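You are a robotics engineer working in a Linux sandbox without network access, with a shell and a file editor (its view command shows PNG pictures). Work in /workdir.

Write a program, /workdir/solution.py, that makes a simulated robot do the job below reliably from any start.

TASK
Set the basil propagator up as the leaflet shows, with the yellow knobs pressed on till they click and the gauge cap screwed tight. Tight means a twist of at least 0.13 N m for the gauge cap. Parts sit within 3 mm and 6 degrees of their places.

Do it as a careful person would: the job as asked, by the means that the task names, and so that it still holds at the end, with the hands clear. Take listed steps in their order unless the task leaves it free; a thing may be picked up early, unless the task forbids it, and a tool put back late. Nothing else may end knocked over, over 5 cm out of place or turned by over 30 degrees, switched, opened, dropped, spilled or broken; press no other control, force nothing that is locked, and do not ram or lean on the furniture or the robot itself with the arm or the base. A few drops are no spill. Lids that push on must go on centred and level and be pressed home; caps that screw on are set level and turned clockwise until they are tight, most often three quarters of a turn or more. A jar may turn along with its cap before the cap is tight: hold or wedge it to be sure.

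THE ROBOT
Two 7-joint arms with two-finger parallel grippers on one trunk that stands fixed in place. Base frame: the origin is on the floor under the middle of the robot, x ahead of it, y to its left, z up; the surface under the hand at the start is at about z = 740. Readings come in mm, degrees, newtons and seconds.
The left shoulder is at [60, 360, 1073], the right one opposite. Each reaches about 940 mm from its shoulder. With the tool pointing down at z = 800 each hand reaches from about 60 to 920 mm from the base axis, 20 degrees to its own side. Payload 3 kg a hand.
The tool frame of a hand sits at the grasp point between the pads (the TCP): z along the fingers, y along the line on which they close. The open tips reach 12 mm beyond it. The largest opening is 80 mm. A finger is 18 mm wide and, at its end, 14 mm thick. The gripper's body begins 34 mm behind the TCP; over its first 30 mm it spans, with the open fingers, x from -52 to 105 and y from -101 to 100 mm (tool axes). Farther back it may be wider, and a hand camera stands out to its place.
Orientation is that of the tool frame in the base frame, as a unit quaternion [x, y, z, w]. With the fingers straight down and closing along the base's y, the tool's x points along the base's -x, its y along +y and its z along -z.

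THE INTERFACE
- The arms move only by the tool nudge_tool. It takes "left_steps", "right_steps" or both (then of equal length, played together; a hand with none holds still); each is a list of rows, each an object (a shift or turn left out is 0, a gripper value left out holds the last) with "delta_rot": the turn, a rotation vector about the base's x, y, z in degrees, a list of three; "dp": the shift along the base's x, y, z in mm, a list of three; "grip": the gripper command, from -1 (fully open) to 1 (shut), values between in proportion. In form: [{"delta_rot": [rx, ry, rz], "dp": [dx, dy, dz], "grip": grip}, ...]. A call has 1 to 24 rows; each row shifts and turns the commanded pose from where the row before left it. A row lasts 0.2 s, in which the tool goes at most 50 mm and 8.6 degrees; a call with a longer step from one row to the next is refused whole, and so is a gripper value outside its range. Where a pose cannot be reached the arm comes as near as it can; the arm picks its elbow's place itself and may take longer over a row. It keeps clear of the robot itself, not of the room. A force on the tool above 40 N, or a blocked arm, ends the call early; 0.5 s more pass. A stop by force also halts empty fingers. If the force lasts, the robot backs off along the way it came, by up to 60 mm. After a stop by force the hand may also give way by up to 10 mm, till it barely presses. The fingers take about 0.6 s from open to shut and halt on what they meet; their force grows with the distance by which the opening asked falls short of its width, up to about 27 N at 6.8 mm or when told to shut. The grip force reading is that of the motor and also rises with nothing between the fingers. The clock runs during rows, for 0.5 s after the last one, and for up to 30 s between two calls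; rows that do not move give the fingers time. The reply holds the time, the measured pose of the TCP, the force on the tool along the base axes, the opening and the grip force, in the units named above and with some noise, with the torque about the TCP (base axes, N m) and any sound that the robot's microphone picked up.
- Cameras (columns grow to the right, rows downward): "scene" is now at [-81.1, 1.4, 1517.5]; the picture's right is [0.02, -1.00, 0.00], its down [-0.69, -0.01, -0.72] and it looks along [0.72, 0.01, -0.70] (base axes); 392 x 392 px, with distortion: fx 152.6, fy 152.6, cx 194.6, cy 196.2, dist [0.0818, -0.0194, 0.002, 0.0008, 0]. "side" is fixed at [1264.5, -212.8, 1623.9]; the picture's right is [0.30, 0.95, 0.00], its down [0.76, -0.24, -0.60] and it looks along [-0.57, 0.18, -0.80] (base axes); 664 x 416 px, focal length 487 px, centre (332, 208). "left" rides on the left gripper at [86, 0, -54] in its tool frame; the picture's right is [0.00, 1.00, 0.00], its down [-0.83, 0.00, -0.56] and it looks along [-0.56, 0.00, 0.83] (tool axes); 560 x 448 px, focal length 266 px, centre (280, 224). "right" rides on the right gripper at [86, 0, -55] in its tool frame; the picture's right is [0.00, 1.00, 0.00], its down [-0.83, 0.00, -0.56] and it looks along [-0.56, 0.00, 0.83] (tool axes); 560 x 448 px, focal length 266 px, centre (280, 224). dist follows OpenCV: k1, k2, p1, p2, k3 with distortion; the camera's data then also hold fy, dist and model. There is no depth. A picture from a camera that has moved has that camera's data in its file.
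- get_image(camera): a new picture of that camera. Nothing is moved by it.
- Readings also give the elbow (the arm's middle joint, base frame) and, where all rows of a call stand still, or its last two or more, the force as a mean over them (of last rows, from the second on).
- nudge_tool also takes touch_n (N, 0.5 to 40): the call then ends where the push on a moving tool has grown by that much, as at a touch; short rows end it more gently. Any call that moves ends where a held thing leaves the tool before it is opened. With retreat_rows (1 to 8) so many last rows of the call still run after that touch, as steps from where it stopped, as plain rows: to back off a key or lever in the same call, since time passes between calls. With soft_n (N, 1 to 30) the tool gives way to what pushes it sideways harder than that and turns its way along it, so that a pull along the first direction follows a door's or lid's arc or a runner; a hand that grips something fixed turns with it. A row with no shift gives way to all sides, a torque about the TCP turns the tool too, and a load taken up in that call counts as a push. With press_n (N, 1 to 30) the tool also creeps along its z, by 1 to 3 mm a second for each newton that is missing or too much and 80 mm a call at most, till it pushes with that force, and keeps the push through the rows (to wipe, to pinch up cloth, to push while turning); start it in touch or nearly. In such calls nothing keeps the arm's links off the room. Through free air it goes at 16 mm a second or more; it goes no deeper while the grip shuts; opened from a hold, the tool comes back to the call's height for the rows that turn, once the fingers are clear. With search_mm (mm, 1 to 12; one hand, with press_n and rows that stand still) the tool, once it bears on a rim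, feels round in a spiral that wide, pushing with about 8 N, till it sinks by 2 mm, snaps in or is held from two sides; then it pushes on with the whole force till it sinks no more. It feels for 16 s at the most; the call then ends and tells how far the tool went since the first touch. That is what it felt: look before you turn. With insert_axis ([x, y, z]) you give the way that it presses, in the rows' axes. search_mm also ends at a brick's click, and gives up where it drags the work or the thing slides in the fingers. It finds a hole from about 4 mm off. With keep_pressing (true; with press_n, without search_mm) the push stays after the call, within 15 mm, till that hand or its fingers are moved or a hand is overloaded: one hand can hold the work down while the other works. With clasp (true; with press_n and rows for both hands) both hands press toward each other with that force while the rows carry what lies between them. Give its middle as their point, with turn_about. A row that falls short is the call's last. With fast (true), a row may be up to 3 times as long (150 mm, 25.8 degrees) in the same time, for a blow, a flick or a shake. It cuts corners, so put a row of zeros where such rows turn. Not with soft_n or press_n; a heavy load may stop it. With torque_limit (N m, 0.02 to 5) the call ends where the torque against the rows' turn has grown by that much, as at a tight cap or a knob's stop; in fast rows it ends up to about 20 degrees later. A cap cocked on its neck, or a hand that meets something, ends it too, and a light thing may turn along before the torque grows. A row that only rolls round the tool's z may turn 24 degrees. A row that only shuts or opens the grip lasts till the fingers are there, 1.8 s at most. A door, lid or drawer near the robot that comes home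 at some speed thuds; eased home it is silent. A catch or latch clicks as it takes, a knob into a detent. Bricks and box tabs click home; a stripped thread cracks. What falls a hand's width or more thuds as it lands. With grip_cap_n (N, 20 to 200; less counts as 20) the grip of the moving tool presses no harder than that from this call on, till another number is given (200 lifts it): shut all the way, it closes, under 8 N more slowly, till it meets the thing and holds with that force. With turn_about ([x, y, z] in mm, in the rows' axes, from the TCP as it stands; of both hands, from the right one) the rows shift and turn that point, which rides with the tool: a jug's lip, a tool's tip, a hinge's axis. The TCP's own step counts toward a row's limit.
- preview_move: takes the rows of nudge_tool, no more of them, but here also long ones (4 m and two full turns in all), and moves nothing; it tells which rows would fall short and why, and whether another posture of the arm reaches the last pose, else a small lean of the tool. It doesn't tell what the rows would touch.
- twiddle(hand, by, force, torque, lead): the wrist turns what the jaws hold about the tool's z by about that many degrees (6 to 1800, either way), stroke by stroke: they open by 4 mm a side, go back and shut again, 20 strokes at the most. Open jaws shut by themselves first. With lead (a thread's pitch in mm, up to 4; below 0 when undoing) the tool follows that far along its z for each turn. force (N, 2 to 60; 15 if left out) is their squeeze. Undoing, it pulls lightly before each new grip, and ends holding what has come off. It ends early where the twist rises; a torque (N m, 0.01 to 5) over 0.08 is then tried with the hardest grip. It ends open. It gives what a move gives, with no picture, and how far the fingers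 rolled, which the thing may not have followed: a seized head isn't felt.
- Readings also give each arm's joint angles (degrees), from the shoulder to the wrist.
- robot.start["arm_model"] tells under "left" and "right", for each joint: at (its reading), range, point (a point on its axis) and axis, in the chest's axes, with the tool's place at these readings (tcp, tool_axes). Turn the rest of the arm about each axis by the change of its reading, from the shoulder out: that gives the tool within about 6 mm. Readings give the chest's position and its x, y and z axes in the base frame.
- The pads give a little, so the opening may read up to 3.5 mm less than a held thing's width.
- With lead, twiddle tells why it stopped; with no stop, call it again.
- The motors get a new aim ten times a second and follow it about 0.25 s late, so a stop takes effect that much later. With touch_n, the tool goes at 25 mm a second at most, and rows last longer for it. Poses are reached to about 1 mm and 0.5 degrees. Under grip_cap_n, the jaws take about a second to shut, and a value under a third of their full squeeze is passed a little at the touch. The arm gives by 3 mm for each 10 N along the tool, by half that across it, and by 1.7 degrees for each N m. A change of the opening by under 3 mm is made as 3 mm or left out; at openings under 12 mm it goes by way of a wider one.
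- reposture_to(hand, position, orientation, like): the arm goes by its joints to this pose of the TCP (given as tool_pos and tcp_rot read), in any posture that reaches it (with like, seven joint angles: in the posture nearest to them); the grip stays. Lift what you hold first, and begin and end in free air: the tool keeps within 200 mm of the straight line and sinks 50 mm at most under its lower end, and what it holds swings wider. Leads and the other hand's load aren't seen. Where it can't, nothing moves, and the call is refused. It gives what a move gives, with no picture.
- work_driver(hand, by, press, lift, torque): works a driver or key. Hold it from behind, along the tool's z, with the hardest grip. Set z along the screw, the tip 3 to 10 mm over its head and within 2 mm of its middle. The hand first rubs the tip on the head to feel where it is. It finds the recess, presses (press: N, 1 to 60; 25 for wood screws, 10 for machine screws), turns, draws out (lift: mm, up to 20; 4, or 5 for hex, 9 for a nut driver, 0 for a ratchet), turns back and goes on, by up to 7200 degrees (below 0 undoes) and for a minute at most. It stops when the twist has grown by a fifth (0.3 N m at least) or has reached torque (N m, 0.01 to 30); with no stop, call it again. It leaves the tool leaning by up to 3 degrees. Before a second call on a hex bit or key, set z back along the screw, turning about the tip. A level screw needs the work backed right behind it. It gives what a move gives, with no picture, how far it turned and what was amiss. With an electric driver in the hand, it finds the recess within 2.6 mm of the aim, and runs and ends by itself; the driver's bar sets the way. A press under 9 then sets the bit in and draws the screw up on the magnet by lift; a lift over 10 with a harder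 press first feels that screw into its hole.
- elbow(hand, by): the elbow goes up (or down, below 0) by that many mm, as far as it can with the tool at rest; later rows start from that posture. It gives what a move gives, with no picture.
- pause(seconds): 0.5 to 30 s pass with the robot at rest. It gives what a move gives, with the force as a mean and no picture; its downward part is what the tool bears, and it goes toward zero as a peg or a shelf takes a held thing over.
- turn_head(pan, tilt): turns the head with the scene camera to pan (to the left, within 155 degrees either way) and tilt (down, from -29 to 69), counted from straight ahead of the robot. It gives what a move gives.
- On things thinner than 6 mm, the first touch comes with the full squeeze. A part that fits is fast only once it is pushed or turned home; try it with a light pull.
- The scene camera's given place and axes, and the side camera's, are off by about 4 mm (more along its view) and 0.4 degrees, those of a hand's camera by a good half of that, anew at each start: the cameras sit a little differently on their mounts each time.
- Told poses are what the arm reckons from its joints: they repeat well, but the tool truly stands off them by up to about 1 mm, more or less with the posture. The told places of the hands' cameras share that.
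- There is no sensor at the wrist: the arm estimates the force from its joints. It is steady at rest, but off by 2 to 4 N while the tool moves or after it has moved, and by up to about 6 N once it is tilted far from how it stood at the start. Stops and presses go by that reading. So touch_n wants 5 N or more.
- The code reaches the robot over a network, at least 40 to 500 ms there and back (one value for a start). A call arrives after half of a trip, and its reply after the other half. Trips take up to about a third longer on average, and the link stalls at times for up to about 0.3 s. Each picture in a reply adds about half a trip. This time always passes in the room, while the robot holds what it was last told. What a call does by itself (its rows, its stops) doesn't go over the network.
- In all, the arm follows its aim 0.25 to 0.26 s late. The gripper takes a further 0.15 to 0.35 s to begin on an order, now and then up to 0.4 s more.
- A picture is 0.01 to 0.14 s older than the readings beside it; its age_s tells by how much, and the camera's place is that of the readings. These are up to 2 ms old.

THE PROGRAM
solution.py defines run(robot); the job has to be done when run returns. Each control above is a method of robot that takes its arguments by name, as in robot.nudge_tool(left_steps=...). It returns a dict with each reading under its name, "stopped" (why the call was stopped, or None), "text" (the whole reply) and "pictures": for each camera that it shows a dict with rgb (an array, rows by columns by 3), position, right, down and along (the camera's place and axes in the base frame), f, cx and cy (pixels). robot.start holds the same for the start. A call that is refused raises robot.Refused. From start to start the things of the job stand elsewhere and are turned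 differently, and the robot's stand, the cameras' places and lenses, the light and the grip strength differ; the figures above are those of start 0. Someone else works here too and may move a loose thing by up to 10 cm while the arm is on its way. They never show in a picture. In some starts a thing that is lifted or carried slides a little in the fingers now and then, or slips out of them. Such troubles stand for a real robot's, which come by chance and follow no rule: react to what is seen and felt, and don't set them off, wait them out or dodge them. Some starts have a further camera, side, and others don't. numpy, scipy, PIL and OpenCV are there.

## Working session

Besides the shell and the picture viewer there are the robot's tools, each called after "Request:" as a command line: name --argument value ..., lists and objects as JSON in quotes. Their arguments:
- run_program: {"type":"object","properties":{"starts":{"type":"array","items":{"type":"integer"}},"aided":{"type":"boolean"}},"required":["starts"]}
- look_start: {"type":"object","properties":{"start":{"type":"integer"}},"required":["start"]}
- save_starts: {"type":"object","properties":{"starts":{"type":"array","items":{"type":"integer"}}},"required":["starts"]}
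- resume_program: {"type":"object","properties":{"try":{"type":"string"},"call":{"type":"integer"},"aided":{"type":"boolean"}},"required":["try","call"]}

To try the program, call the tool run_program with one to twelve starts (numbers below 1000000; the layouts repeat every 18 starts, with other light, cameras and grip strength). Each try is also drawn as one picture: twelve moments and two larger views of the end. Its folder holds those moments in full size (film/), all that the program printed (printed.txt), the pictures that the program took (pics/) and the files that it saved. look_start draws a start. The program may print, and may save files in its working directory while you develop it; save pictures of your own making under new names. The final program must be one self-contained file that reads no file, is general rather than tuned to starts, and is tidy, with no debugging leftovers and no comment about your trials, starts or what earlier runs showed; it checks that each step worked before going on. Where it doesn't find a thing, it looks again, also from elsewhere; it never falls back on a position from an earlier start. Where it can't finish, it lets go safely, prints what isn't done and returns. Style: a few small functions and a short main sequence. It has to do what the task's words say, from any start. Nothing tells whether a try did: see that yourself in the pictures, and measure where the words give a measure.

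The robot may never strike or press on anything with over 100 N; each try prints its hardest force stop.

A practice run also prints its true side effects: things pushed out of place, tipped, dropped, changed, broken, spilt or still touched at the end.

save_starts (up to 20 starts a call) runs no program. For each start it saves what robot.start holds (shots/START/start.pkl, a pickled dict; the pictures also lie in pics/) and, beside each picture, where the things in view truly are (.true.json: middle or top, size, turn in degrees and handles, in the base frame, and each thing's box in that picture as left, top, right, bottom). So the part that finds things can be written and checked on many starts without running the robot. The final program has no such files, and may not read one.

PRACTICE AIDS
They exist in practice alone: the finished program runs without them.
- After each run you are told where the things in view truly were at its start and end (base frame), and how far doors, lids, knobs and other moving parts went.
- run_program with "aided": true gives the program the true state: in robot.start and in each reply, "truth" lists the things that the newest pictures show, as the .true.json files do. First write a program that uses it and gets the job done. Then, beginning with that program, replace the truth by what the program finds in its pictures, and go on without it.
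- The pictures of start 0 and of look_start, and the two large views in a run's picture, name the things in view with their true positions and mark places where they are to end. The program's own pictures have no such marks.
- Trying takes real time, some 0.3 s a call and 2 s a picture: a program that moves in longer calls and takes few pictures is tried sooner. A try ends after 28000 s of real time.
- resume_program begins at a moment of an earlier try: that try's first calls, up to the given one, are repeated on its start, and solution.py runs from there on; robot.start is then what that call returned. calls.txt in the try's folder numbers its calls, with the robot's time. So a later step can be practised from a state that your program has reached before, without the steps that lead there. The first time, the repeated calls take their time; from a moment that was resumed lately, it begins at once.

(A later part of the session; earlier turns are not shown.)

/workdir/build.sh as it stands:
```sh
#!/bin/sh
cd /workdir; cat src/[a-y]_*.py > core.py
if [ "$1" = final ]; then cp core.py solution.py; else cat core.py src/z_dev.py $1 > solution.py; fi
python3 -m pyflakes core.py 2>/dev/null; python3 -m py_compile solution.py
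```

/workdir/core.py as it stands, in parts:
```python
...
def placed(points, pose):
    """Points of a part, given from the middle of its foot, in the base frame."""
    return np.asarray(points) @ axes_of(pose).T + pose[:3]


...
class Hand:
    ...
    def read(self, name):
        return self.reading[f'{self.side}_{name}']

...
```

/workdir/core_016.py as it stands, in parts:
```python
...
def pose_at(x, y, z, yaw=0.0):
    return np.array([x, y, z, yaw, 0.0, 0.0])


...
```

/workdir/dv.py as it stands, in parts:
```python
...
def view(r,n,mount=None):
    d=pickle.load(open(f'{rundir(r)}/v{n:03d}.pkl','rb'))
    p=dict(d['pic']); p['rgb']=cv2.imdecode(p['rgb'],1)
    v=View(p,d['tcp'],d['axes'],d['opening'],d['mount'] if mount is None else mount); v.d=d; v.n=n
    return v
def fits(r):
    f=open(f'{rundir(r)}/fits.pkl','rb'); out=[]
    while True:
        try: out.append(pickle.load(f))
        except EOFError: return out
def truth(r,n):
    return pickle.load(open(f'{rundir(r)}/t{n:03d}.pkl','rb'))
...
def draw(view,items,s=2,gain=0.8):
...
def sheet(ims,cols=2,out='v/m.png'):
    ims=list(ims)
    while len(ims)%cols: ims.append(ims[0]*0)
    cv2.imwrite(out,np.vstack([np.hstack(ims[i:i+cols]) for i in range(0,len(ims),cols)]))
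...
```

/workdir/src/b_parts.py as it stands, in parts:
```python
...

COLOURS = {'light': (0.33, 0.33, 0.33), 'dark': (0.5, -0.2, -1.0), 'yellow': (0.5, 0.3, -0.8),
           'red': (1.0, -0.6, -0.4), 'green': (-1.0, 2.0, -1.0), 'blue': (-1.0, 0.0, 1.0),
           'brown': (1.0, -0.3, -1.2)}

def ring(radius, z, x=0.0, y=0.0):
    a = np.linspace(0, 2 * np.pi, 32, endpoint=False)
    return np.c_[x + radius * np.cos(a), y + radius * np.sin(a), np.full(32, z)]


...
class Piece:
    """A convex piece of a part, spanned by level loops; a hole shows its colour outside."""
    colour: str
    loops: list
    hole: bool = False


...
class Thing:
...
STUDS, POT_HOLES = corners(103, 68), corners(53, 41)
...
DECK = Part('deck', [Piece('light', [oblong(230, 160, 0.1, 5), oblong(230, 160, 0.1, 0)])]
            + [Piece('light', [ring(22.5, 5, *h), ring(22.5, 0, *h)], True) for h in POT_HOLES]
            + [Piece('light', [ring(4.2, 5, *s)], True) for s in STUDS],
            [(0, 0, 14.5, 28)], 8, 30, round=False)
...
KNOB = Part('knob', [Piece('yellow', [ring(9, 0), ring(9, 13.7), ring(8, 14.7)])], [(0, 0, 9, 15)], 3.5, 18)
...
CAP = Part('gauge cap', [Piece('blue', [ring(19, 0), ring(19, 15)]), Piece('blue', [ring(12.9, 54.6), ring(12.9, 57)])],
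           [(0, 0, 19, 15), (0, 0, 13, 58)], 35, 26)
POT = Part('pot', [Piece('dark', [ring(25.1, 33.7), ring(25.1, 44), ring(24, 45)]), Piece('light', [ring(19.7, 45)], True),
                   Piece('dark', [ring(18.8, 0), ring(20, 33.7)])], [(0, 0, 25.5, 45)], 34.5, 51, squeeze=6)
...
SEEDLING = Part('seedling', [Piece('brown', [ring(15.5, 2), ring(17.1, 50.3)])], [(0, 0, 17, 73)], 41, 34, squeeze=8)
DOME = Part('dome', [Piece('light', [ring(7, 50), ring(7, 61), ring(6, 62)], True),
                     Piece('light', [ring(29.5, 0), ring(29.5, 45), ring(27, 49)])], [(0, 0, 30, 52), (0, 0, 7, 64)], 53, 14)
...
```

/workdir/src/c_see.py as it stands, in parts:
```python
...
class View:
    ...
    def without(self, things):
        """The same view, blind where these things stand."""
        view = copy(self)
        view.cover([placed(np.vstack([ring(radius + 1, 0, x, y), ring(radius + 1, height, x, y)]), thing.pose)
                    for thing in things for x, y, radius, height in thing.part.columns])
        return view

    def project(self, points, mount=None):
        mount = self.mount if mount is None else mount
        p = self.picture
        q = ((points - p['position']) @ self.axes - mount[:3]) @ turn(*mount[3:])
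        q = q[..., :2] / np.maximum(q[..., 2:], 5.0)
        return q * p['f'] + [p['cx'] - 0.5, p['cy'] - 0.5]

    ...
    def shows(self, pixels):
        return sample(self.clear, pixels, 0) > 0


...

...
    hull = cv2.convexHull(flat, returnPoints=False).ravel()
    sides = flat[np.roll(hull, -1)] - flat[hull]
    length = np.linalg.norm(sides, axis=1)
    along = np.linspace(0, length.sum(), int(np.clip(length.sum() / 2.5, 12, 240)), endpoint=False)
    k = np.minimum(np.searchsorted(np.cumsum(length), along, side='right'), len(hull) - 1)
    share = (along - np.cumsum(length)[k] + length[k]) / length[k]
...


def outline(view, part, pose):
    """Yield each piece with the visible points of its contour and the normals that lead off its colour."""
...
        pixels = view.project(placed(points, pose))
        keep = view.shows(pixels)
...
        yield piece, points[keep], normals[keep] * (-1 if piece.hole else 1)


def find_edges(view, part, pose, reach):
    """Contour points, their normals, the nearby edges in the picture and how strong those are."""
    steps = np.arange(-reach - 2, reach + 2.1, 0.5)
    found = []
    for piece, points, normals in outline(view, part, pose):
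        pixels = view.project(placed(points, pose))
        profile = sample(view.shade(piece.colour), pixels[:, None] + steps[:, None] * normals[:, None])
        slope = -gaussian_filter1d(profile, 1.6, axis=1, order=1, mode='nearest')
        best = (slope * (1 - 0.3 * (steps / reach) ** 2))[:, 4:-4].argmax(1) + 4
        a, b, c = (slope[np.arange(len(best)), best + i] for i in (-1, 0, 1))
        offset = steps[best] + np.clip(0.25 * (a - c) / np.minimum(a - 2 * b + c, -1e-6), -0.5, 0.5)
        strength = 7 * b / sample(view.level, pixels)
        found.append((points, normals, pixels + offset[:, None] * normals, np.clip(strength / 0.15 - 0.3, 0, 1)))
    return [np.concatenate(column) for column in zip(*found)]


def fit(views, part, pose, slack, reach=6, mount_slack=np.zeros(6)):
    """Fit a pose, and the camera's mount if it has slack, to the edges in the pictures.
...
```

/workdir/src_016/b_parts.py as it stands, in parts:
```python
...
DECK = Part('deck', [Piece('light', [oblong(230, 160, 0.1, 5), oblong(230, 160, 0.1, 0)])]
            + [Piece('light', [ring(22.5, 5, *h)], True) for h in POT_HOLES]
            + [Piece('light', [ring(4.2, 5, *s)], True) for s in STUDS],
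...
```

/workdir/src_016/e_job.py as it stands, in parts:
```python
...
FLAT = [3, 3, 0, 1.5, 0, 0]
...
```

View /workdir/v/m.png

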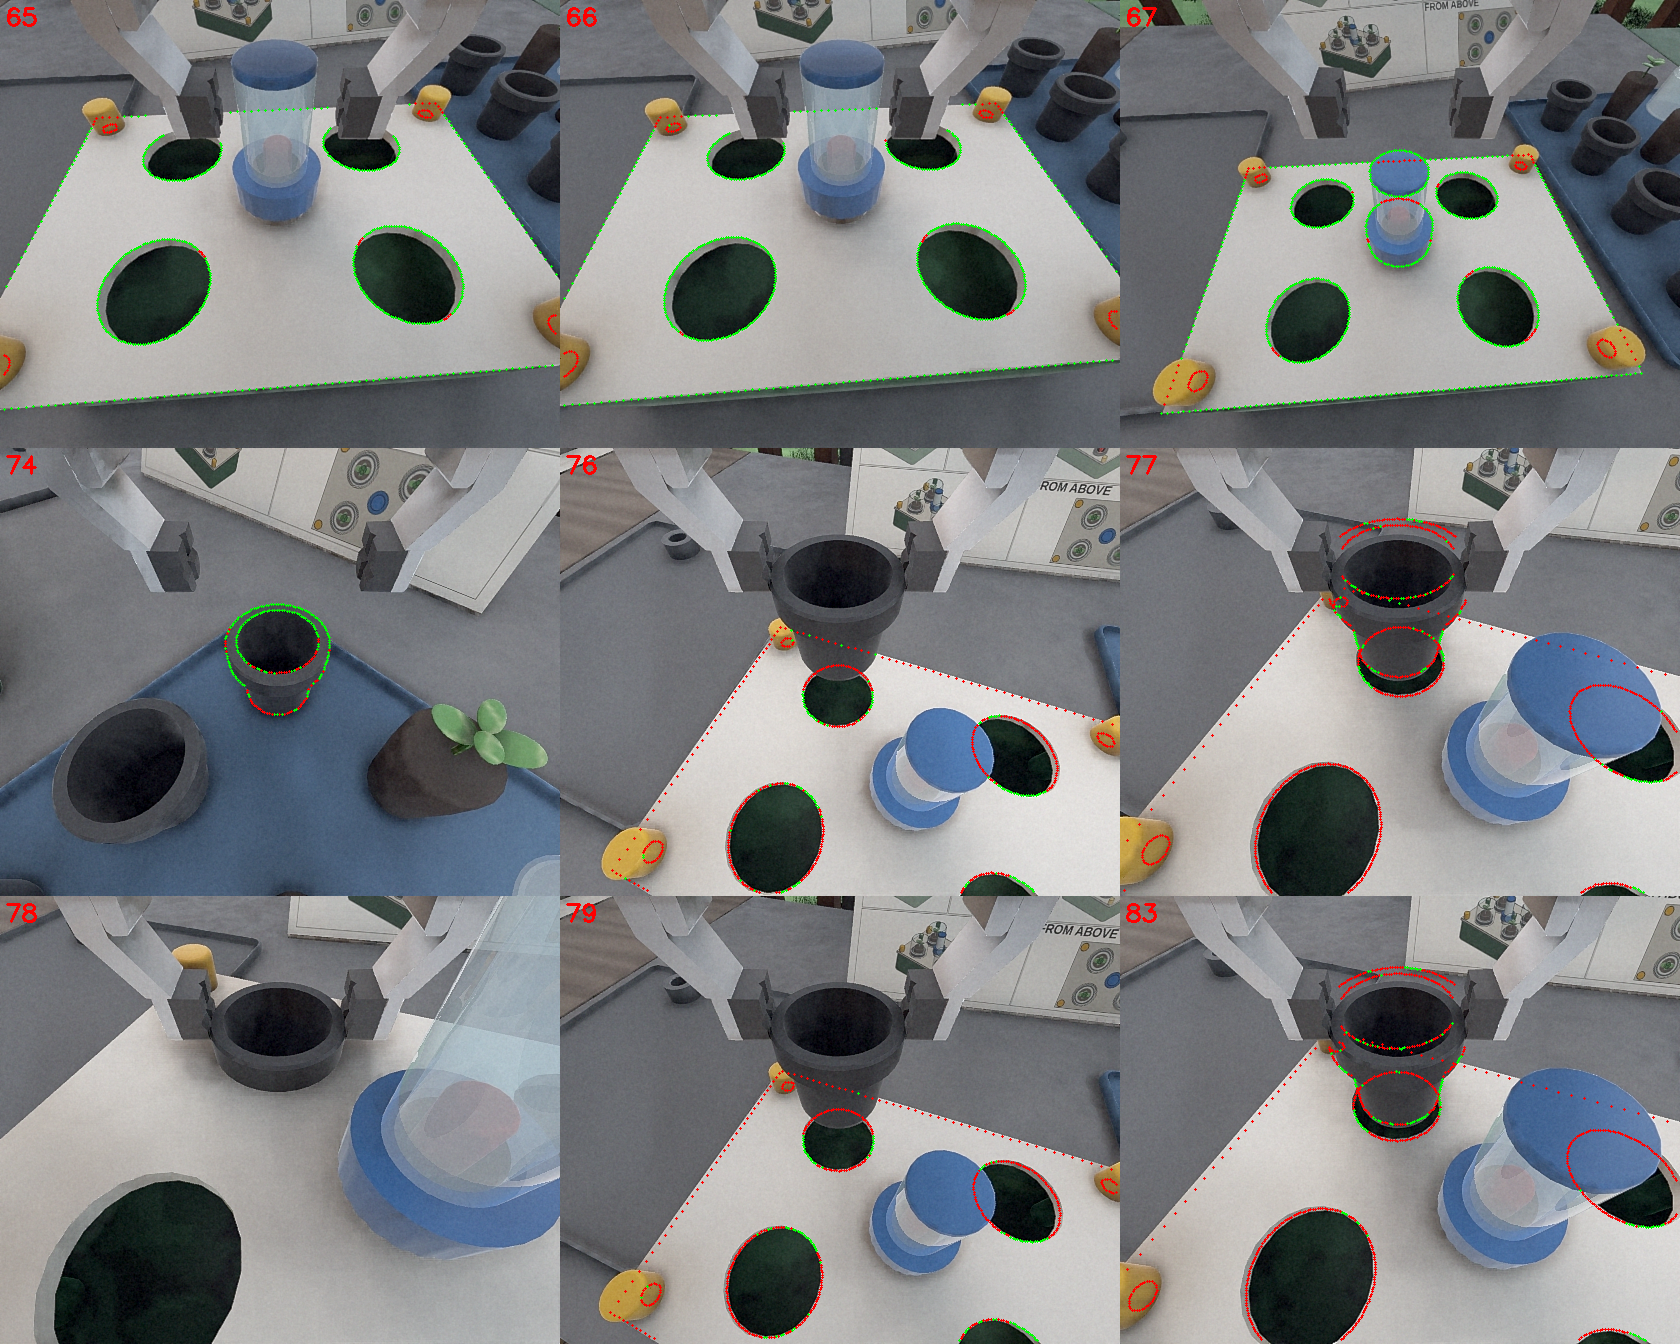

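```bash
cd /workdir; cp -r src src_016; python3 - <<'E'
import re
s=open('src/c_see.py').read()
a=s.index('def outline(');b=s.index('def find_edges(')
s=s[:a]+'''def contour(body, flat):
    """Evenly spaced points round the picture `flat` of a convex body, with their outward normals."""
    hull = cv2.convexHull(flat, returnPoints=False).ravel()
    sides = flat[np.roll(hull, -1)] - flat[hull]
    length = np.linalg.norm(sides, axis=1)
    along = np.linspace(0, length.sum(), int(np.clip(length.sum() / 2.5, 12, 240)), endpoint=False)
    k = np.minimum(np.searchsorted(np.cumsum(length), along, side='right'), len(hull) - 1)
    share = (along - np.cumsum(length)[k] + length[k]) / length[k]
    return (body[hull[k]] + share[:, None] * (body[np.roll(hull, -1)[k]] - body[hull[k]]),
            np.c_[sides[k, 1], -sides[k, 0]] / length[k, None])


def outline(view, part, pose):
    """Yield each piece with the visible points of its contour and the normals that lead off its colour."""
    bodies = [(piece, body) for piece in part.pieces for body in (piece.loops if piece.hole else [np.vstack(piece.loops)])]
    flats = [view.project(placed(body, pose)).astype(np.float32) for _, body in bodies]
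    for (piece, body), flat in zip(bodies, flats):
        points, normals = contour(body, flat)
        pixels = view.project(placed(points, pose))
        keep = view.shows(pixels)
        for (other, _), cover in zip(bodies, flats):
            if cover is not flat and (other is piece or other.colour == piece.colour and not (other.hole or piece.hole)):
                cover = cv2.convexHull(cover)
                depth = np.array([cv2.pointPolygonTest(cover, tuple(map(float, p)), True) for p in pixels])
                keep &= depth > 0 if piece.hole else depth < -1
        yield piece, points[keep], normals[keep] * (-1 if piece.hole else 1)


'''+s[b:]
open('src/c_see.py','w').write(s)
s=open('src/b_parts.py').read()
s=s.replace("Piece('light', [ring(22.5, 5, *h)], True) for h in POT_HOLES","Piece('light', [ring(22.5, 5, *h), ring(22.5, 0, *h)], True) for h in POT_HOLES")
open('src/b_parts.py','w').write(s)
print(s[s.index('DOME = '):][:400])
E
cp core.py core_016.py
```

```text
DOME = Part('dome', [Piece('light', [ring(7, 50), ring(7, 61), ring(6, 62)], True),
                     Piece('light', [ring(29.5, 0), ring(29.5, 45), ring(27, 49)])], [(0, 0, 30, 52), (0, 0, 7, 64)], 53, 14)


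def squashed(part, width):
    """The part as it looks when the fingers press it to a width along its y."""
    scale = [1, min(1.0, (width + 0.5) / part.width) if part.squeeze < part.widt
```

```bash
cd /workdir; python3 - <<'E'
s=open('src/b_parts.py').read()
s=s.replace("COLOURS = {'light': (0.33, 0.33, 0.33), 'dark': (0.5, -0.2, -1.0), 'yellow': (0.5, 0.3, -0.8),\n           'red': (1.0, -0.6, -0.4), 'green': (-1.0, 2.0, -1.0), 'blue': (-1.0, 0.0, 1.0),\n           'brown': (1.0, -0.3, -1.2)}",
"COLOURS = {'light': (0.33, 0.33, 0.33), 'dim': (-0.33, -0.33, -0.33), 'black': (0.5, -0.2, -1.0),\n           'yellow': (0.5, 0.3, -0.8), 'red': (1.0, -0.6, -0.4), 'green': (-1.0, 2.0, -1.0),\n           'blue': (-1.0, 0.0, 1.0), 'brown': (1.0, -0.3, -1.2)}")
s=s.replace("Piece('dark'","Piece('black'")
s=s.replace("Piece('light', [ring(22.5, 5, *h)","Piece('dim', [ring(22.5, 5, *h)").replace("Piece('light', [ring(4.2","Piece('dim', [ring(4.2").replace("Piece('light', [ring(19.7","Piece('dim', [ring(19.7")
s=s.replace("Piece('light', [ring(7, 50), ring(7, 61), ring(6, 62)], True)","Piece('dim', [ring(7, 50), ring(7, 61), ring(6, 62)])")
s=s.replace('"""A convex piece of a part, spanned by level loops; a hole shows its colour outside."""','"""A convex piece of a part, spanned by level loops, or a hole that is seen through all its loops."""')
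open('src/b_parts.py','w').write(s)
s=open('src/c_see.py').read()
s=s.replace(" * (-1 if piece.hole else 1)","")
open('src/c_see.py','w').write(s)
E
./build.sh; cat > t_deck.py <<'E'
from dv import *
import core_016 as old
import sys
from multiprocessing import Pool
def one(r):
    out=[]
    for f in fits(r):
        if f[1]!='deck' or f[2][2]<790 or f[2][2]>805 or len(f[0])>2: continue
        t=[x for x in truth(r,f[0][-1]) if 'deck' in x['name']]
        if not t: continue
        t=t[0]; T=truth(r,f[0][-1])
        things=[]
        for x in T:
            for k,P in (('knob',KNOB),('pot',POT),('basil',SEEDLING),('dome',DOME)):
                if k in x['name'] and x['centre'][2]>790: things.append(Thing(P,pose_at(*x['centre'][:2],x['foot_top_z'][0])))
        if f[0][-1]>60: things.append(Thing(CAP,pose_at(*t['centre'][:2],816)))
        vs=[view(r,n,f[5]).without(things) for n in f[0]]
        p0=f[2].copy(); p0[2]=800
        p,m=fit(vs,DECK,p0,[3,3,0.5*len(vs),1.5,0,0],10)
        out.append(np.r_[f[0][-1],f[3][:2]-t['centre'][:2],f[3][2]-800,f[4],p[:2]-t['centre'][:2],p[2]-800,m])
    return np.array(out)
if __name__=='__main__':
    R=['016_start203','016_start205','016_start210','016_start212']
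    for r,o in zip(R,Pool(4).map(one,R)):
        for nm,sel in (('L',o[:,0]<68),('R',o[:,0]>=75)):
            print(r,nm,'old',o[sel,1:5].mean(0).round(2).tolist(),o[sel,1:5].std(0).round(2).tolist(),'new',o[sel,5:].mean(0).round(2).tolist(),o[sel,5:].std(0).round(2).tolist(), 'min m',o[sel,8].min().round(2))
E
nproc; time python3 t_deck.py
```

```text
2
016_start203 L old [-0.21, 1.15, 0.07, 0.94] [0.62, 0.53, 0.3, 0.03] new [-0.42, 1.22, -0.08, 0.85] [0.71, 0.56, 0.23, 0.06] min m 0.71
016_start203 R old [-0.21, -1.2, -2.63, 0.61] [0.23, 0.22, 0.34, 0.06] new [-0.53, -0.73, -0.49, 0.95] [0.24, 0.22, 0.11, 0.01] min m 0.94
016_start205 L old [-0.7, -0.79, -0.72, 0.93] [0.67, 0.47, 1.45, 0.05] new [-0.88, -0.45, 0.09, 0.8] [0.99, 0.46, 0.38, 0.08] min m 0.62
016_start205 R old [-0.5, 0.12, -0.38, 0.96] [0.38, 0.41, 0.73, 0.08] new [-0.61, 0.11, -0.09, 0.78] [0.37, 0.38, 0.27, 0.09] min m 0.56
016_start210 L old [0.37, 1.07, 0.13, 0.94] [0.51, 0.4, 0.15, 0.04] new [0.16, 1.11, -0.01, 0.87] [0.65, 0.56, 0.23, 0.04] min m 0.78
016_start210 R old [0.8, 0.39, -0.07, 0.95] [0.63, 0.38, 0.78, 0.09] new [0.75, 0.42, 0.11, 0.82] [0.45, 0.3, 0.22, 0.12] min m 0.51
016_start212 L old [0.72, 0.46, 0.2, 0.93] [0.33, 0.19, 0.15, 0.04] new [0.63, 0.47, -0.02, 0.89] [0.41, 0.25, 0.18, 0.04] min m 0.81
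016_start212 R old [0.01, 0.39, -0.22, 0.93] [0.41, 0.38, 0.63, 0.09] new [-0.03, 0.42, -0.1, 0.85] [0.4, 0.32, 0.17, 0.05] min m 0.78
real	0m6.421s
user	0m12.032s
sys	0m0.238s
```

```bash
cd /workdir; python3 - <<'E'
s=open('src/b_parts.py').read()
s=s.replace("+ [Piece('dim', [ring(4.2, 5, *s)], True) for s in STUDS],","+ [Piece('dim', [ring(4.2, 5, *s)], True) for s in STUDS],")
s=open('src/c_see.py').read()
s=s.replace("if cover is not flat and (other is piece or other.colour == piece.colour and not (other.hole or piece.hole)):","if cover is not flat and (other is piece and body is not piece.loops[0] or other.colour == piece.colour and not (other.hole or piece.hole)):")
open('src/c_see.py','w').write(s)
E
./build.sh; python3 t_deck.py | cut -d' ' -f1,2,12-; sed -i 's/0.5\*len(vs)/0/' t_deck.py;  python3 t_deck.py | cut -d' ' -f1,2,12-
```

```text
016_start203 L new [-0.33, 1.22, 0.06, 0.83] [0.68, 0.53, 0.26, 0.05] min m 0.72
016_start203 R new [-0.57, -0.71, -0.21, 0.88] [0.23, 0.23, 0.11, 0.01] min m 0.86
016_start205 L new [-0.77, -0.45, 0.22, 0.79] [0.88, 0.36, 0.25, 0.06] min m 0.64
016_start205 R new [-0.61, 0.11, -0.04, 0.77] [0.38, 0.38, 0.26, 0.09] min m 0.56
016_start210 L new [0.24, 1.12, 0.16, 0.82] [0.57, 0.5, 0.17, 0.05] min m 0.76
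016_start210 R new [0.75, 0.41, 0.15, 0.81] [0.44, 0.29, 0.17, 0.11] min m 0.51
016_start212 L new [0.67, 0.48, 0.14, 0.85] [0.38, 0.2, 0.18, 0.04] min m 0.79
016_start212 R new [-0.02, 0.41, -0.08, 0.84] [0.37, 0.32, 0.14, 0.04] min m 0.78
016_start203 L new [-0.3, 1.25, 0.0, 0.83] [0.75, 0.61, 0.0, 0.05] min m 0.72
016_start203 R new [-0.57, -0.75, 0.0, 0.86] [0.23, 0.22, 0.0, 0.02] min m 0.83
016_start205 L new [-0.55, -0.52, 0.0, 0.78] [0.6, 0.28, 0.0, 0.07] min m 0.62
016_start205 R new [-0.64, 0.1, 0.0, 0.78] [0.43, 0.37, 0.0, 0.09] min m 0.56
016_start210 L new [0.37, 1.05, 0.0, 0.82] [0.5, 0.39, 0.0, 0.05] min m 0.76
016_start210 R new [0.77, 0.4, 0.0, 0.81] [0.44, 0.3, 0.0, 0.11] min m 0.51
016_start212 L new [0.75, 0.46, 0.0, 0.86] [0.29, 0.2, 0.0, 0.04] min m 0.79
016_start212 R new [-0.06, 0.39, 0.0, 0.84] [0.36, 0.32, 0.0, 0.04] min m 0.78
```

```bash
cd /workdir; python3 - <<'E'
from dv import *
ims=[]
for r,n in (('016_start205',77),('016_start203',77),('016_start210',80),('016_start205',20)):
    f=[f for f in fits(r) if f[1]=='deck' and n in f[0]]
    if not f: f=[f for f in fits(r) if f[1]=='deck' and n+1 in f[0]]; n+=1
    f=f[-1]; v=view(r,n,f[5]); p=f[2].copy(); p[2]=800
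    p,m=fit([v],DECK,p,FLAT,10); ims.append(draw(v,[(DECK,p)],1.6))
sheet(ims,2)
E
```

```text
(no output)
```

View /workdir/v/m.png

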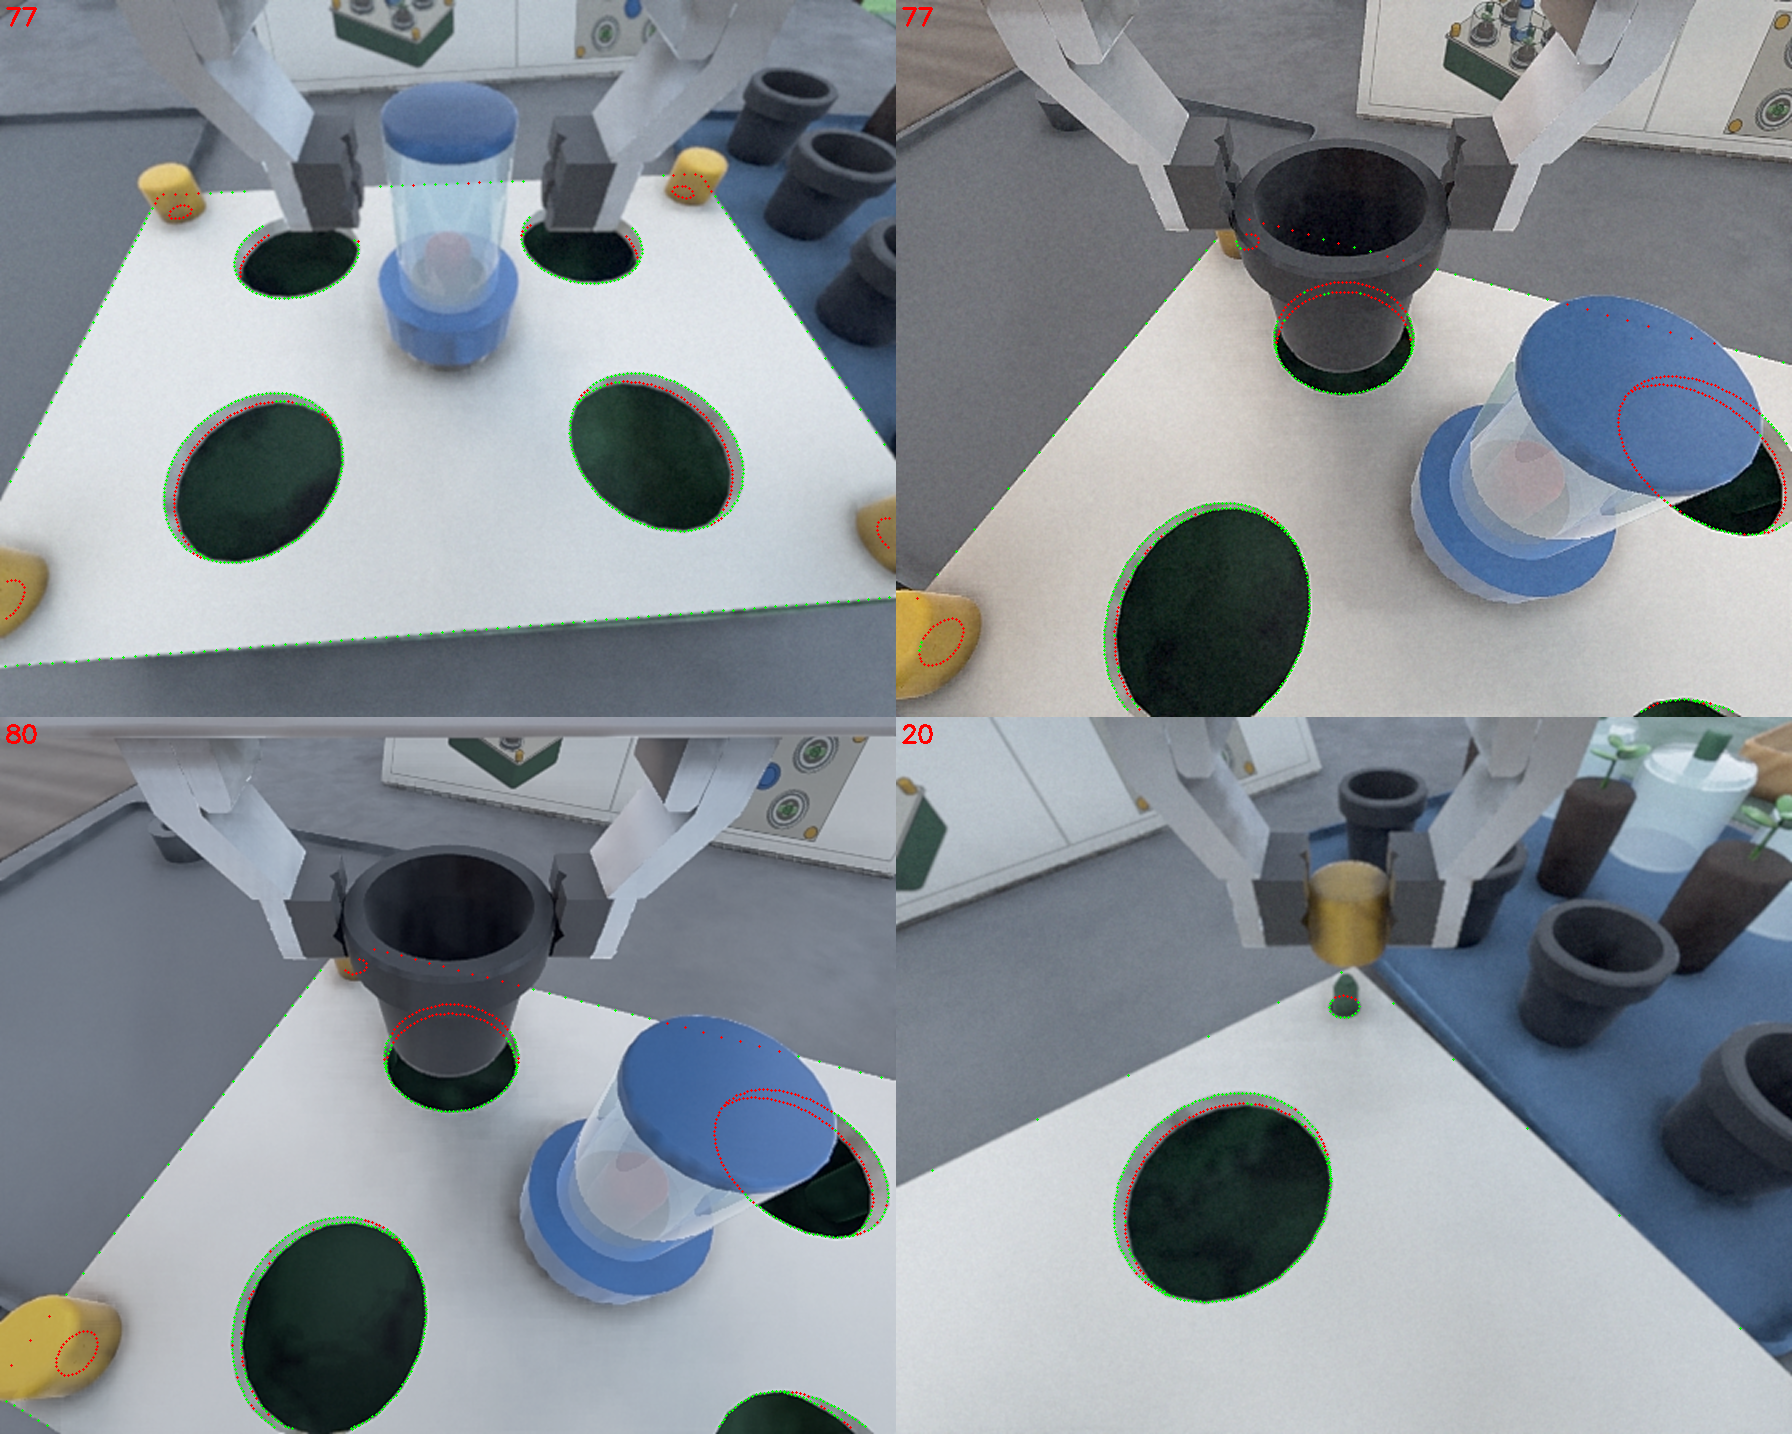

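```bash
cd /workdir; python3 - <<'E'
from dv import *
V=[]
for r,n in (('016_start205',77),('016_start203',66),('016_start210',80),('016_start205',20),('016_start212',20),('016_start210',27),('016_start210',4),('016_start205',4)):
    f=[f for f in fits(r) if f[1]=='deck' and n in f[0]][-1]; v=view(r,n,f[5]); p=f[2].copy(); p[2]=800 if p[2]>780 else 744
    V.append((v,p))
for rt in (22.5,22.8):
  for rad in (22.5,22,21.5):
    row=[]
    for z in (0.5,0,-0.5,-1,-1.5):
        D=replace(DECK,pieces=DECK.pieces[:1]+[Piece('dim',[ring(rt,5,*h),ring(rad,z,*h)],True) for h in POT_HOLES]+DECK.pieces[5:])
        row.append(np.mean([fit([v],D,p,FLAT,6)[1] for v,p in V]).round(3))
    print(rt,rad,np.array(row).tolist())
E
```

```text
Traceback (most recent call last):
  File "<stdin>", line 4, in <module>
IndexError: list index out of range
```

```bash
cd /workdir; python3 - <<'E'
from dv import *
V=[]
for r in ('016_start205','016_start203','016_start210','016_start212'):
    F=[f for f in fits(r) if f[1]=='deck' and f[4]>0.85 and (f[2][2]<750 or 795<f[2][2]<803)]
    for f in F[1::9]:
        v=view(r,f[0][-1],f[5]); p=f[2].copy(); p[2]=800 if p[2]>780 else 744
        V.append((v,p))
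print(len(V))
for rt in (22.5,22.8):
  for rad in (22.5,22,21.5):
    row=[]
    for z in (0.5,0,-0.5,-1,-1.5):
        D=replace(DECK,pieces=DECK.pieces[:1]+[Piece('dim',[ring(rt,5,*h),ring(rad,z,*h)],True) for h in POT_HOLES]+DECK.pieces[5:])
        row.append(np.mean([fit([v],D,p,FLAT,6)[1] for v,p in V]).round(3))
    print(rt,rad,np.array(row).tolist())
E
```

```text
17
22.5 22.5 [0.58, 0.618, 0.649, 0.656, 0.656]
22.5 22 [0.613, 0.632, 0.638, 0.632, 0.598]
22.5 21.5 [0.6, 0.602, 0.592, 0.572, 0.547]
22.8 22.5 [0.595, 0.63, 0.643, 0.641, 0.632]
22.8 22 [0.607, 0.62, 0.621, 0.599, 0.558]
22.8 21.5 [0.581, 0.582, 0.565, 0.545, 0.529]
```

```bash
cd /workdir; sed -i 's/ring(22.5, 0, \*h)/ring(22.5, -0.7, *h)/' src/b_parts.py; grep -n -B16 -A3 'LOST the dome' runs/016_start212/log.txt | cut -c1-200 | sed -e 's/  */ /g'; echo; for r in 205 210 212; do grep -B1 '^INSTALL' runs/016_start$r/log.txt | grep '  fit' | sed -e 's/  */ /g' -e 's/ 0\. 0\. 0\. *\]/]/g' -e 's/->.* d /d /' | tr '\n' ';' ; echo; echo; done
```

```text
662- fit deck v[136] -> [628.9 -43.3 800. 90. 0. 0. ] d [ 0.1 -0.2 0. 0. 0. 0. ] m 0.96 
663- fit dome v[136] -> [670.4 10.2 804.5 0. 0. 0. ] d [ 0.5 0.5 -1.5 0. 0. 0. ] m 0.73 
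664-INSTALL dome (-53, -41, 6)
665-FETCH dome [ 0. -6.1 23.4 9. ] [ 752.7 -433.5 744. ]
666-#585 858.5 nudge r n1 [668.7, 10.0, 915.7] F [1.1, -1.9, 0.5] Tz -0.14 w 22.7 
667-#586 863.0 nudge r n19 [752.8, -433.4, 910.4] F [-0.2, -0.3, 0.6] Tz 0.02 w 22.7 
668- look 137 right tcp [ 752.9 -433.8 910.5] yaw 84 lean 0 w 22.7
669- fit dome v[137] -> [ 753.4 -432.9 744. 0. 0. 0. ] d [0.7 0.6 0. 0. 0. 0. ] m 0.98 
670-#589 869.2 nudge r n20 [753.0, -432.8, 910.2] F [-1.3, 0.2, -0.3] Tz -0.03 w 22.7 
671-#590 870.5 nudge r n3 [753.4, -432.8, 852.8] F [0.5, -1.8, 1.1] Tz 0.07 w 22.7 
672- look 138 right tcp [ 753.4 -432.8 853.1] yaw -6 lean 0 w 22.7
673- fit dome v[137, 138] -> [ 753.5 -432.2 742.5 0. 0. 0. ] d [ 0.1 0.7 -1.5 0. 0. 0. ] m 0.41 
674-#593 873.7 nudge r n5 [753.4, -431.9, 827.9] F [0.7, -1.3, 2.5] Tz 0.03 w 22.7 
675-#594 875.4 nudge r n5 {'touch_n': 6} [753.6, -431.9, 806.8] F [0.1, -0.9, 1.0] Tz -0.02 w 22.7 
676-#595 876.5 nudge r n1 [753.6, -432.0, 806.8] F [-0.1, -1.2, 1.1] Tz -0.02 w 0.0 
677-held [ 0.1 0. 64.3] 0.0 27.0 short -0.7217352523304044
678:LOST the dome slipped out of the fingers
679-#597 879.4 nudge r n1 [753.5, -432.0, 806.8] F [0.0, -1.1, 1.2] Tz -0.02 w 79.9 
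680- look 139 right tcp [ 753.5 -432. 806.8] yaw -6 lean 0 w 79.9
681-#600 882.6 nudge r n5 [752.8, -432.6, 910.1] F [-0.1, -1.1, -0.3] Tz -0.06 w 79.9 

 fit deck v[15] d [ 0.2 0.1 -0. 0.2 0.1 -0. ] m 0.93 ; fit knob v[22] d [ 0.2 -2. 3.1] m 0.99 ; fit knob v[29] d [ 1.8 -0.9 -0.5] m 1.00 ; fit knob v[45] d [ 1. -0.7 -0.7] m 1.00 ; fit knob v[61] d [ 2.8 -1.1 -0.5] m 1.00 ; fit float v[68] d [ 0.1 0.5 -0.] m 1.00 ; fit pot v[91] d [-2.2 -1.3 2.8] m 1.00 ; fit pot v[98] d [-0.1 -1. 2.] m 1.00 ; fit pot v[105] d [-0.2 -1.4 0.5] m 0.99 ; fit pot v[112] d [ 0.2 -0.3 0.2] m 0.99 ; fit seedling v[119] d [ 0.2 -0.8 -2.3] m 0.30 ; fit seedling v[126] d [-1.5 -0.1 0.1] m 0.34 ; fit seedling v[134] d [ 0.2 0.6 -4.2] m 0.30 ; fit seedling v[141] d [1.3 0.5 2.3] m 0.20 ; fit dome v[148] d [ 0.3 -1.2 -0.5] m 0.81 ; fit dome v[155] d [ 0.3 -1.1 -0.9] m 0.80 ; fit dome v[162] d [ 0.2 -0.7 -1.2] m 0.57 ;

 fit deck v[15] d [ 0. 0.6 0. -0.1 0. -0.1] m 0.94 ; fit knob v[25] d [ 1.2 0. -0.] m 0.97 ; fit knob v[32] d [ 1.4 -0.3 -0.5] m 1.00 ; fit knob v[39] d [ 0.7 0.1 -0.4] m 1.00 ; fit knob v[52] d [ 1.5 -0.5 -0.6] m 1.00 ; fit float v[59] d [-0.1 0.9 -0.3] m 1.00 ; fit pot v[82] d [-0.6 0.5 2.4] m 1.00 ; fit pot v[89] d [-1.2 0.3 2.1] m 1.00 ; fit pot v[96] d [ 0.8 -0.4 0.4] m 1.00 ; fit pot v[103] d [0.4 0. 0.3] m 0.99 ; fit seedling v[110] d [-2. -0.2 -1.6] m 0.29 ; fit seedling v[117] d [-1.2 0.9 -2.3] m 0.41 ; fit seedling v[124] d [0.9 1.1 2.6] m 0.18 ; fit seedling v[131] d [ 0.3 -0.1 -2.2] m 0.30 ; fit dome v[138] d [-0.7 0.9 -0.6] m 0.85 ; fit dome v[145] d [-0.2 0.9 -0.4] m 0.80 ; fit dome v[152] d [ 1.2 1.5 -0.4] m 0.65 ;

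 fit deck v[15] d [ 1. -0.3 0.1 -0.1 -0. -0. ] m 0.94 ; fit knob v[22] d [ 0. 0. -0.7] m 1.00 ; fit knob v[29] d [ 0. 0.1 -0.8] m 1.00 ; fit knob v[36] d [-0. 0.1 -0.7] m 1.00 ; fit float v[56] d [-1.3 0.5 -0.5] m 1.00 ; fit pot v[80] d [-1.5 0.7 2.5] m 1.00 ; fit pot v[87] d [-1. 0.2 1.9] m 1.00 ; fit pot v[94] d [ 0.1 -0. 0.2] m 1.00 ; fit pot v[101] d [-0.4 1.1 0.5] m 1.00 ; fit seedling v[108] d [-0.7 -0.2 -2.3] m 0.29 ; fit seedling v[115] d [ 0.4 -0.6 -2.3] m 0.28 ; fit seedling v[122] d [2.2 0.9 0.3] m 0.23 ; fit seedling v[129] d [ 0.4 0.7 -2.6] m 0.33 ; fit dome v[136] d [ 0.5 0.5 -1.5] m 0.73 ; fit dome v[149] d [ 0. 1.2 -0.6] m 0.79 ; fit dome v[156] d [ 1.1 0.7 -1.] m 0.63 ;
```

```bash
cd /workdir; ./build.sh; python3 dv.py 016_start210 3 1 110 117 124 131 108 115 138 152 59
```

```text
(no output)
```

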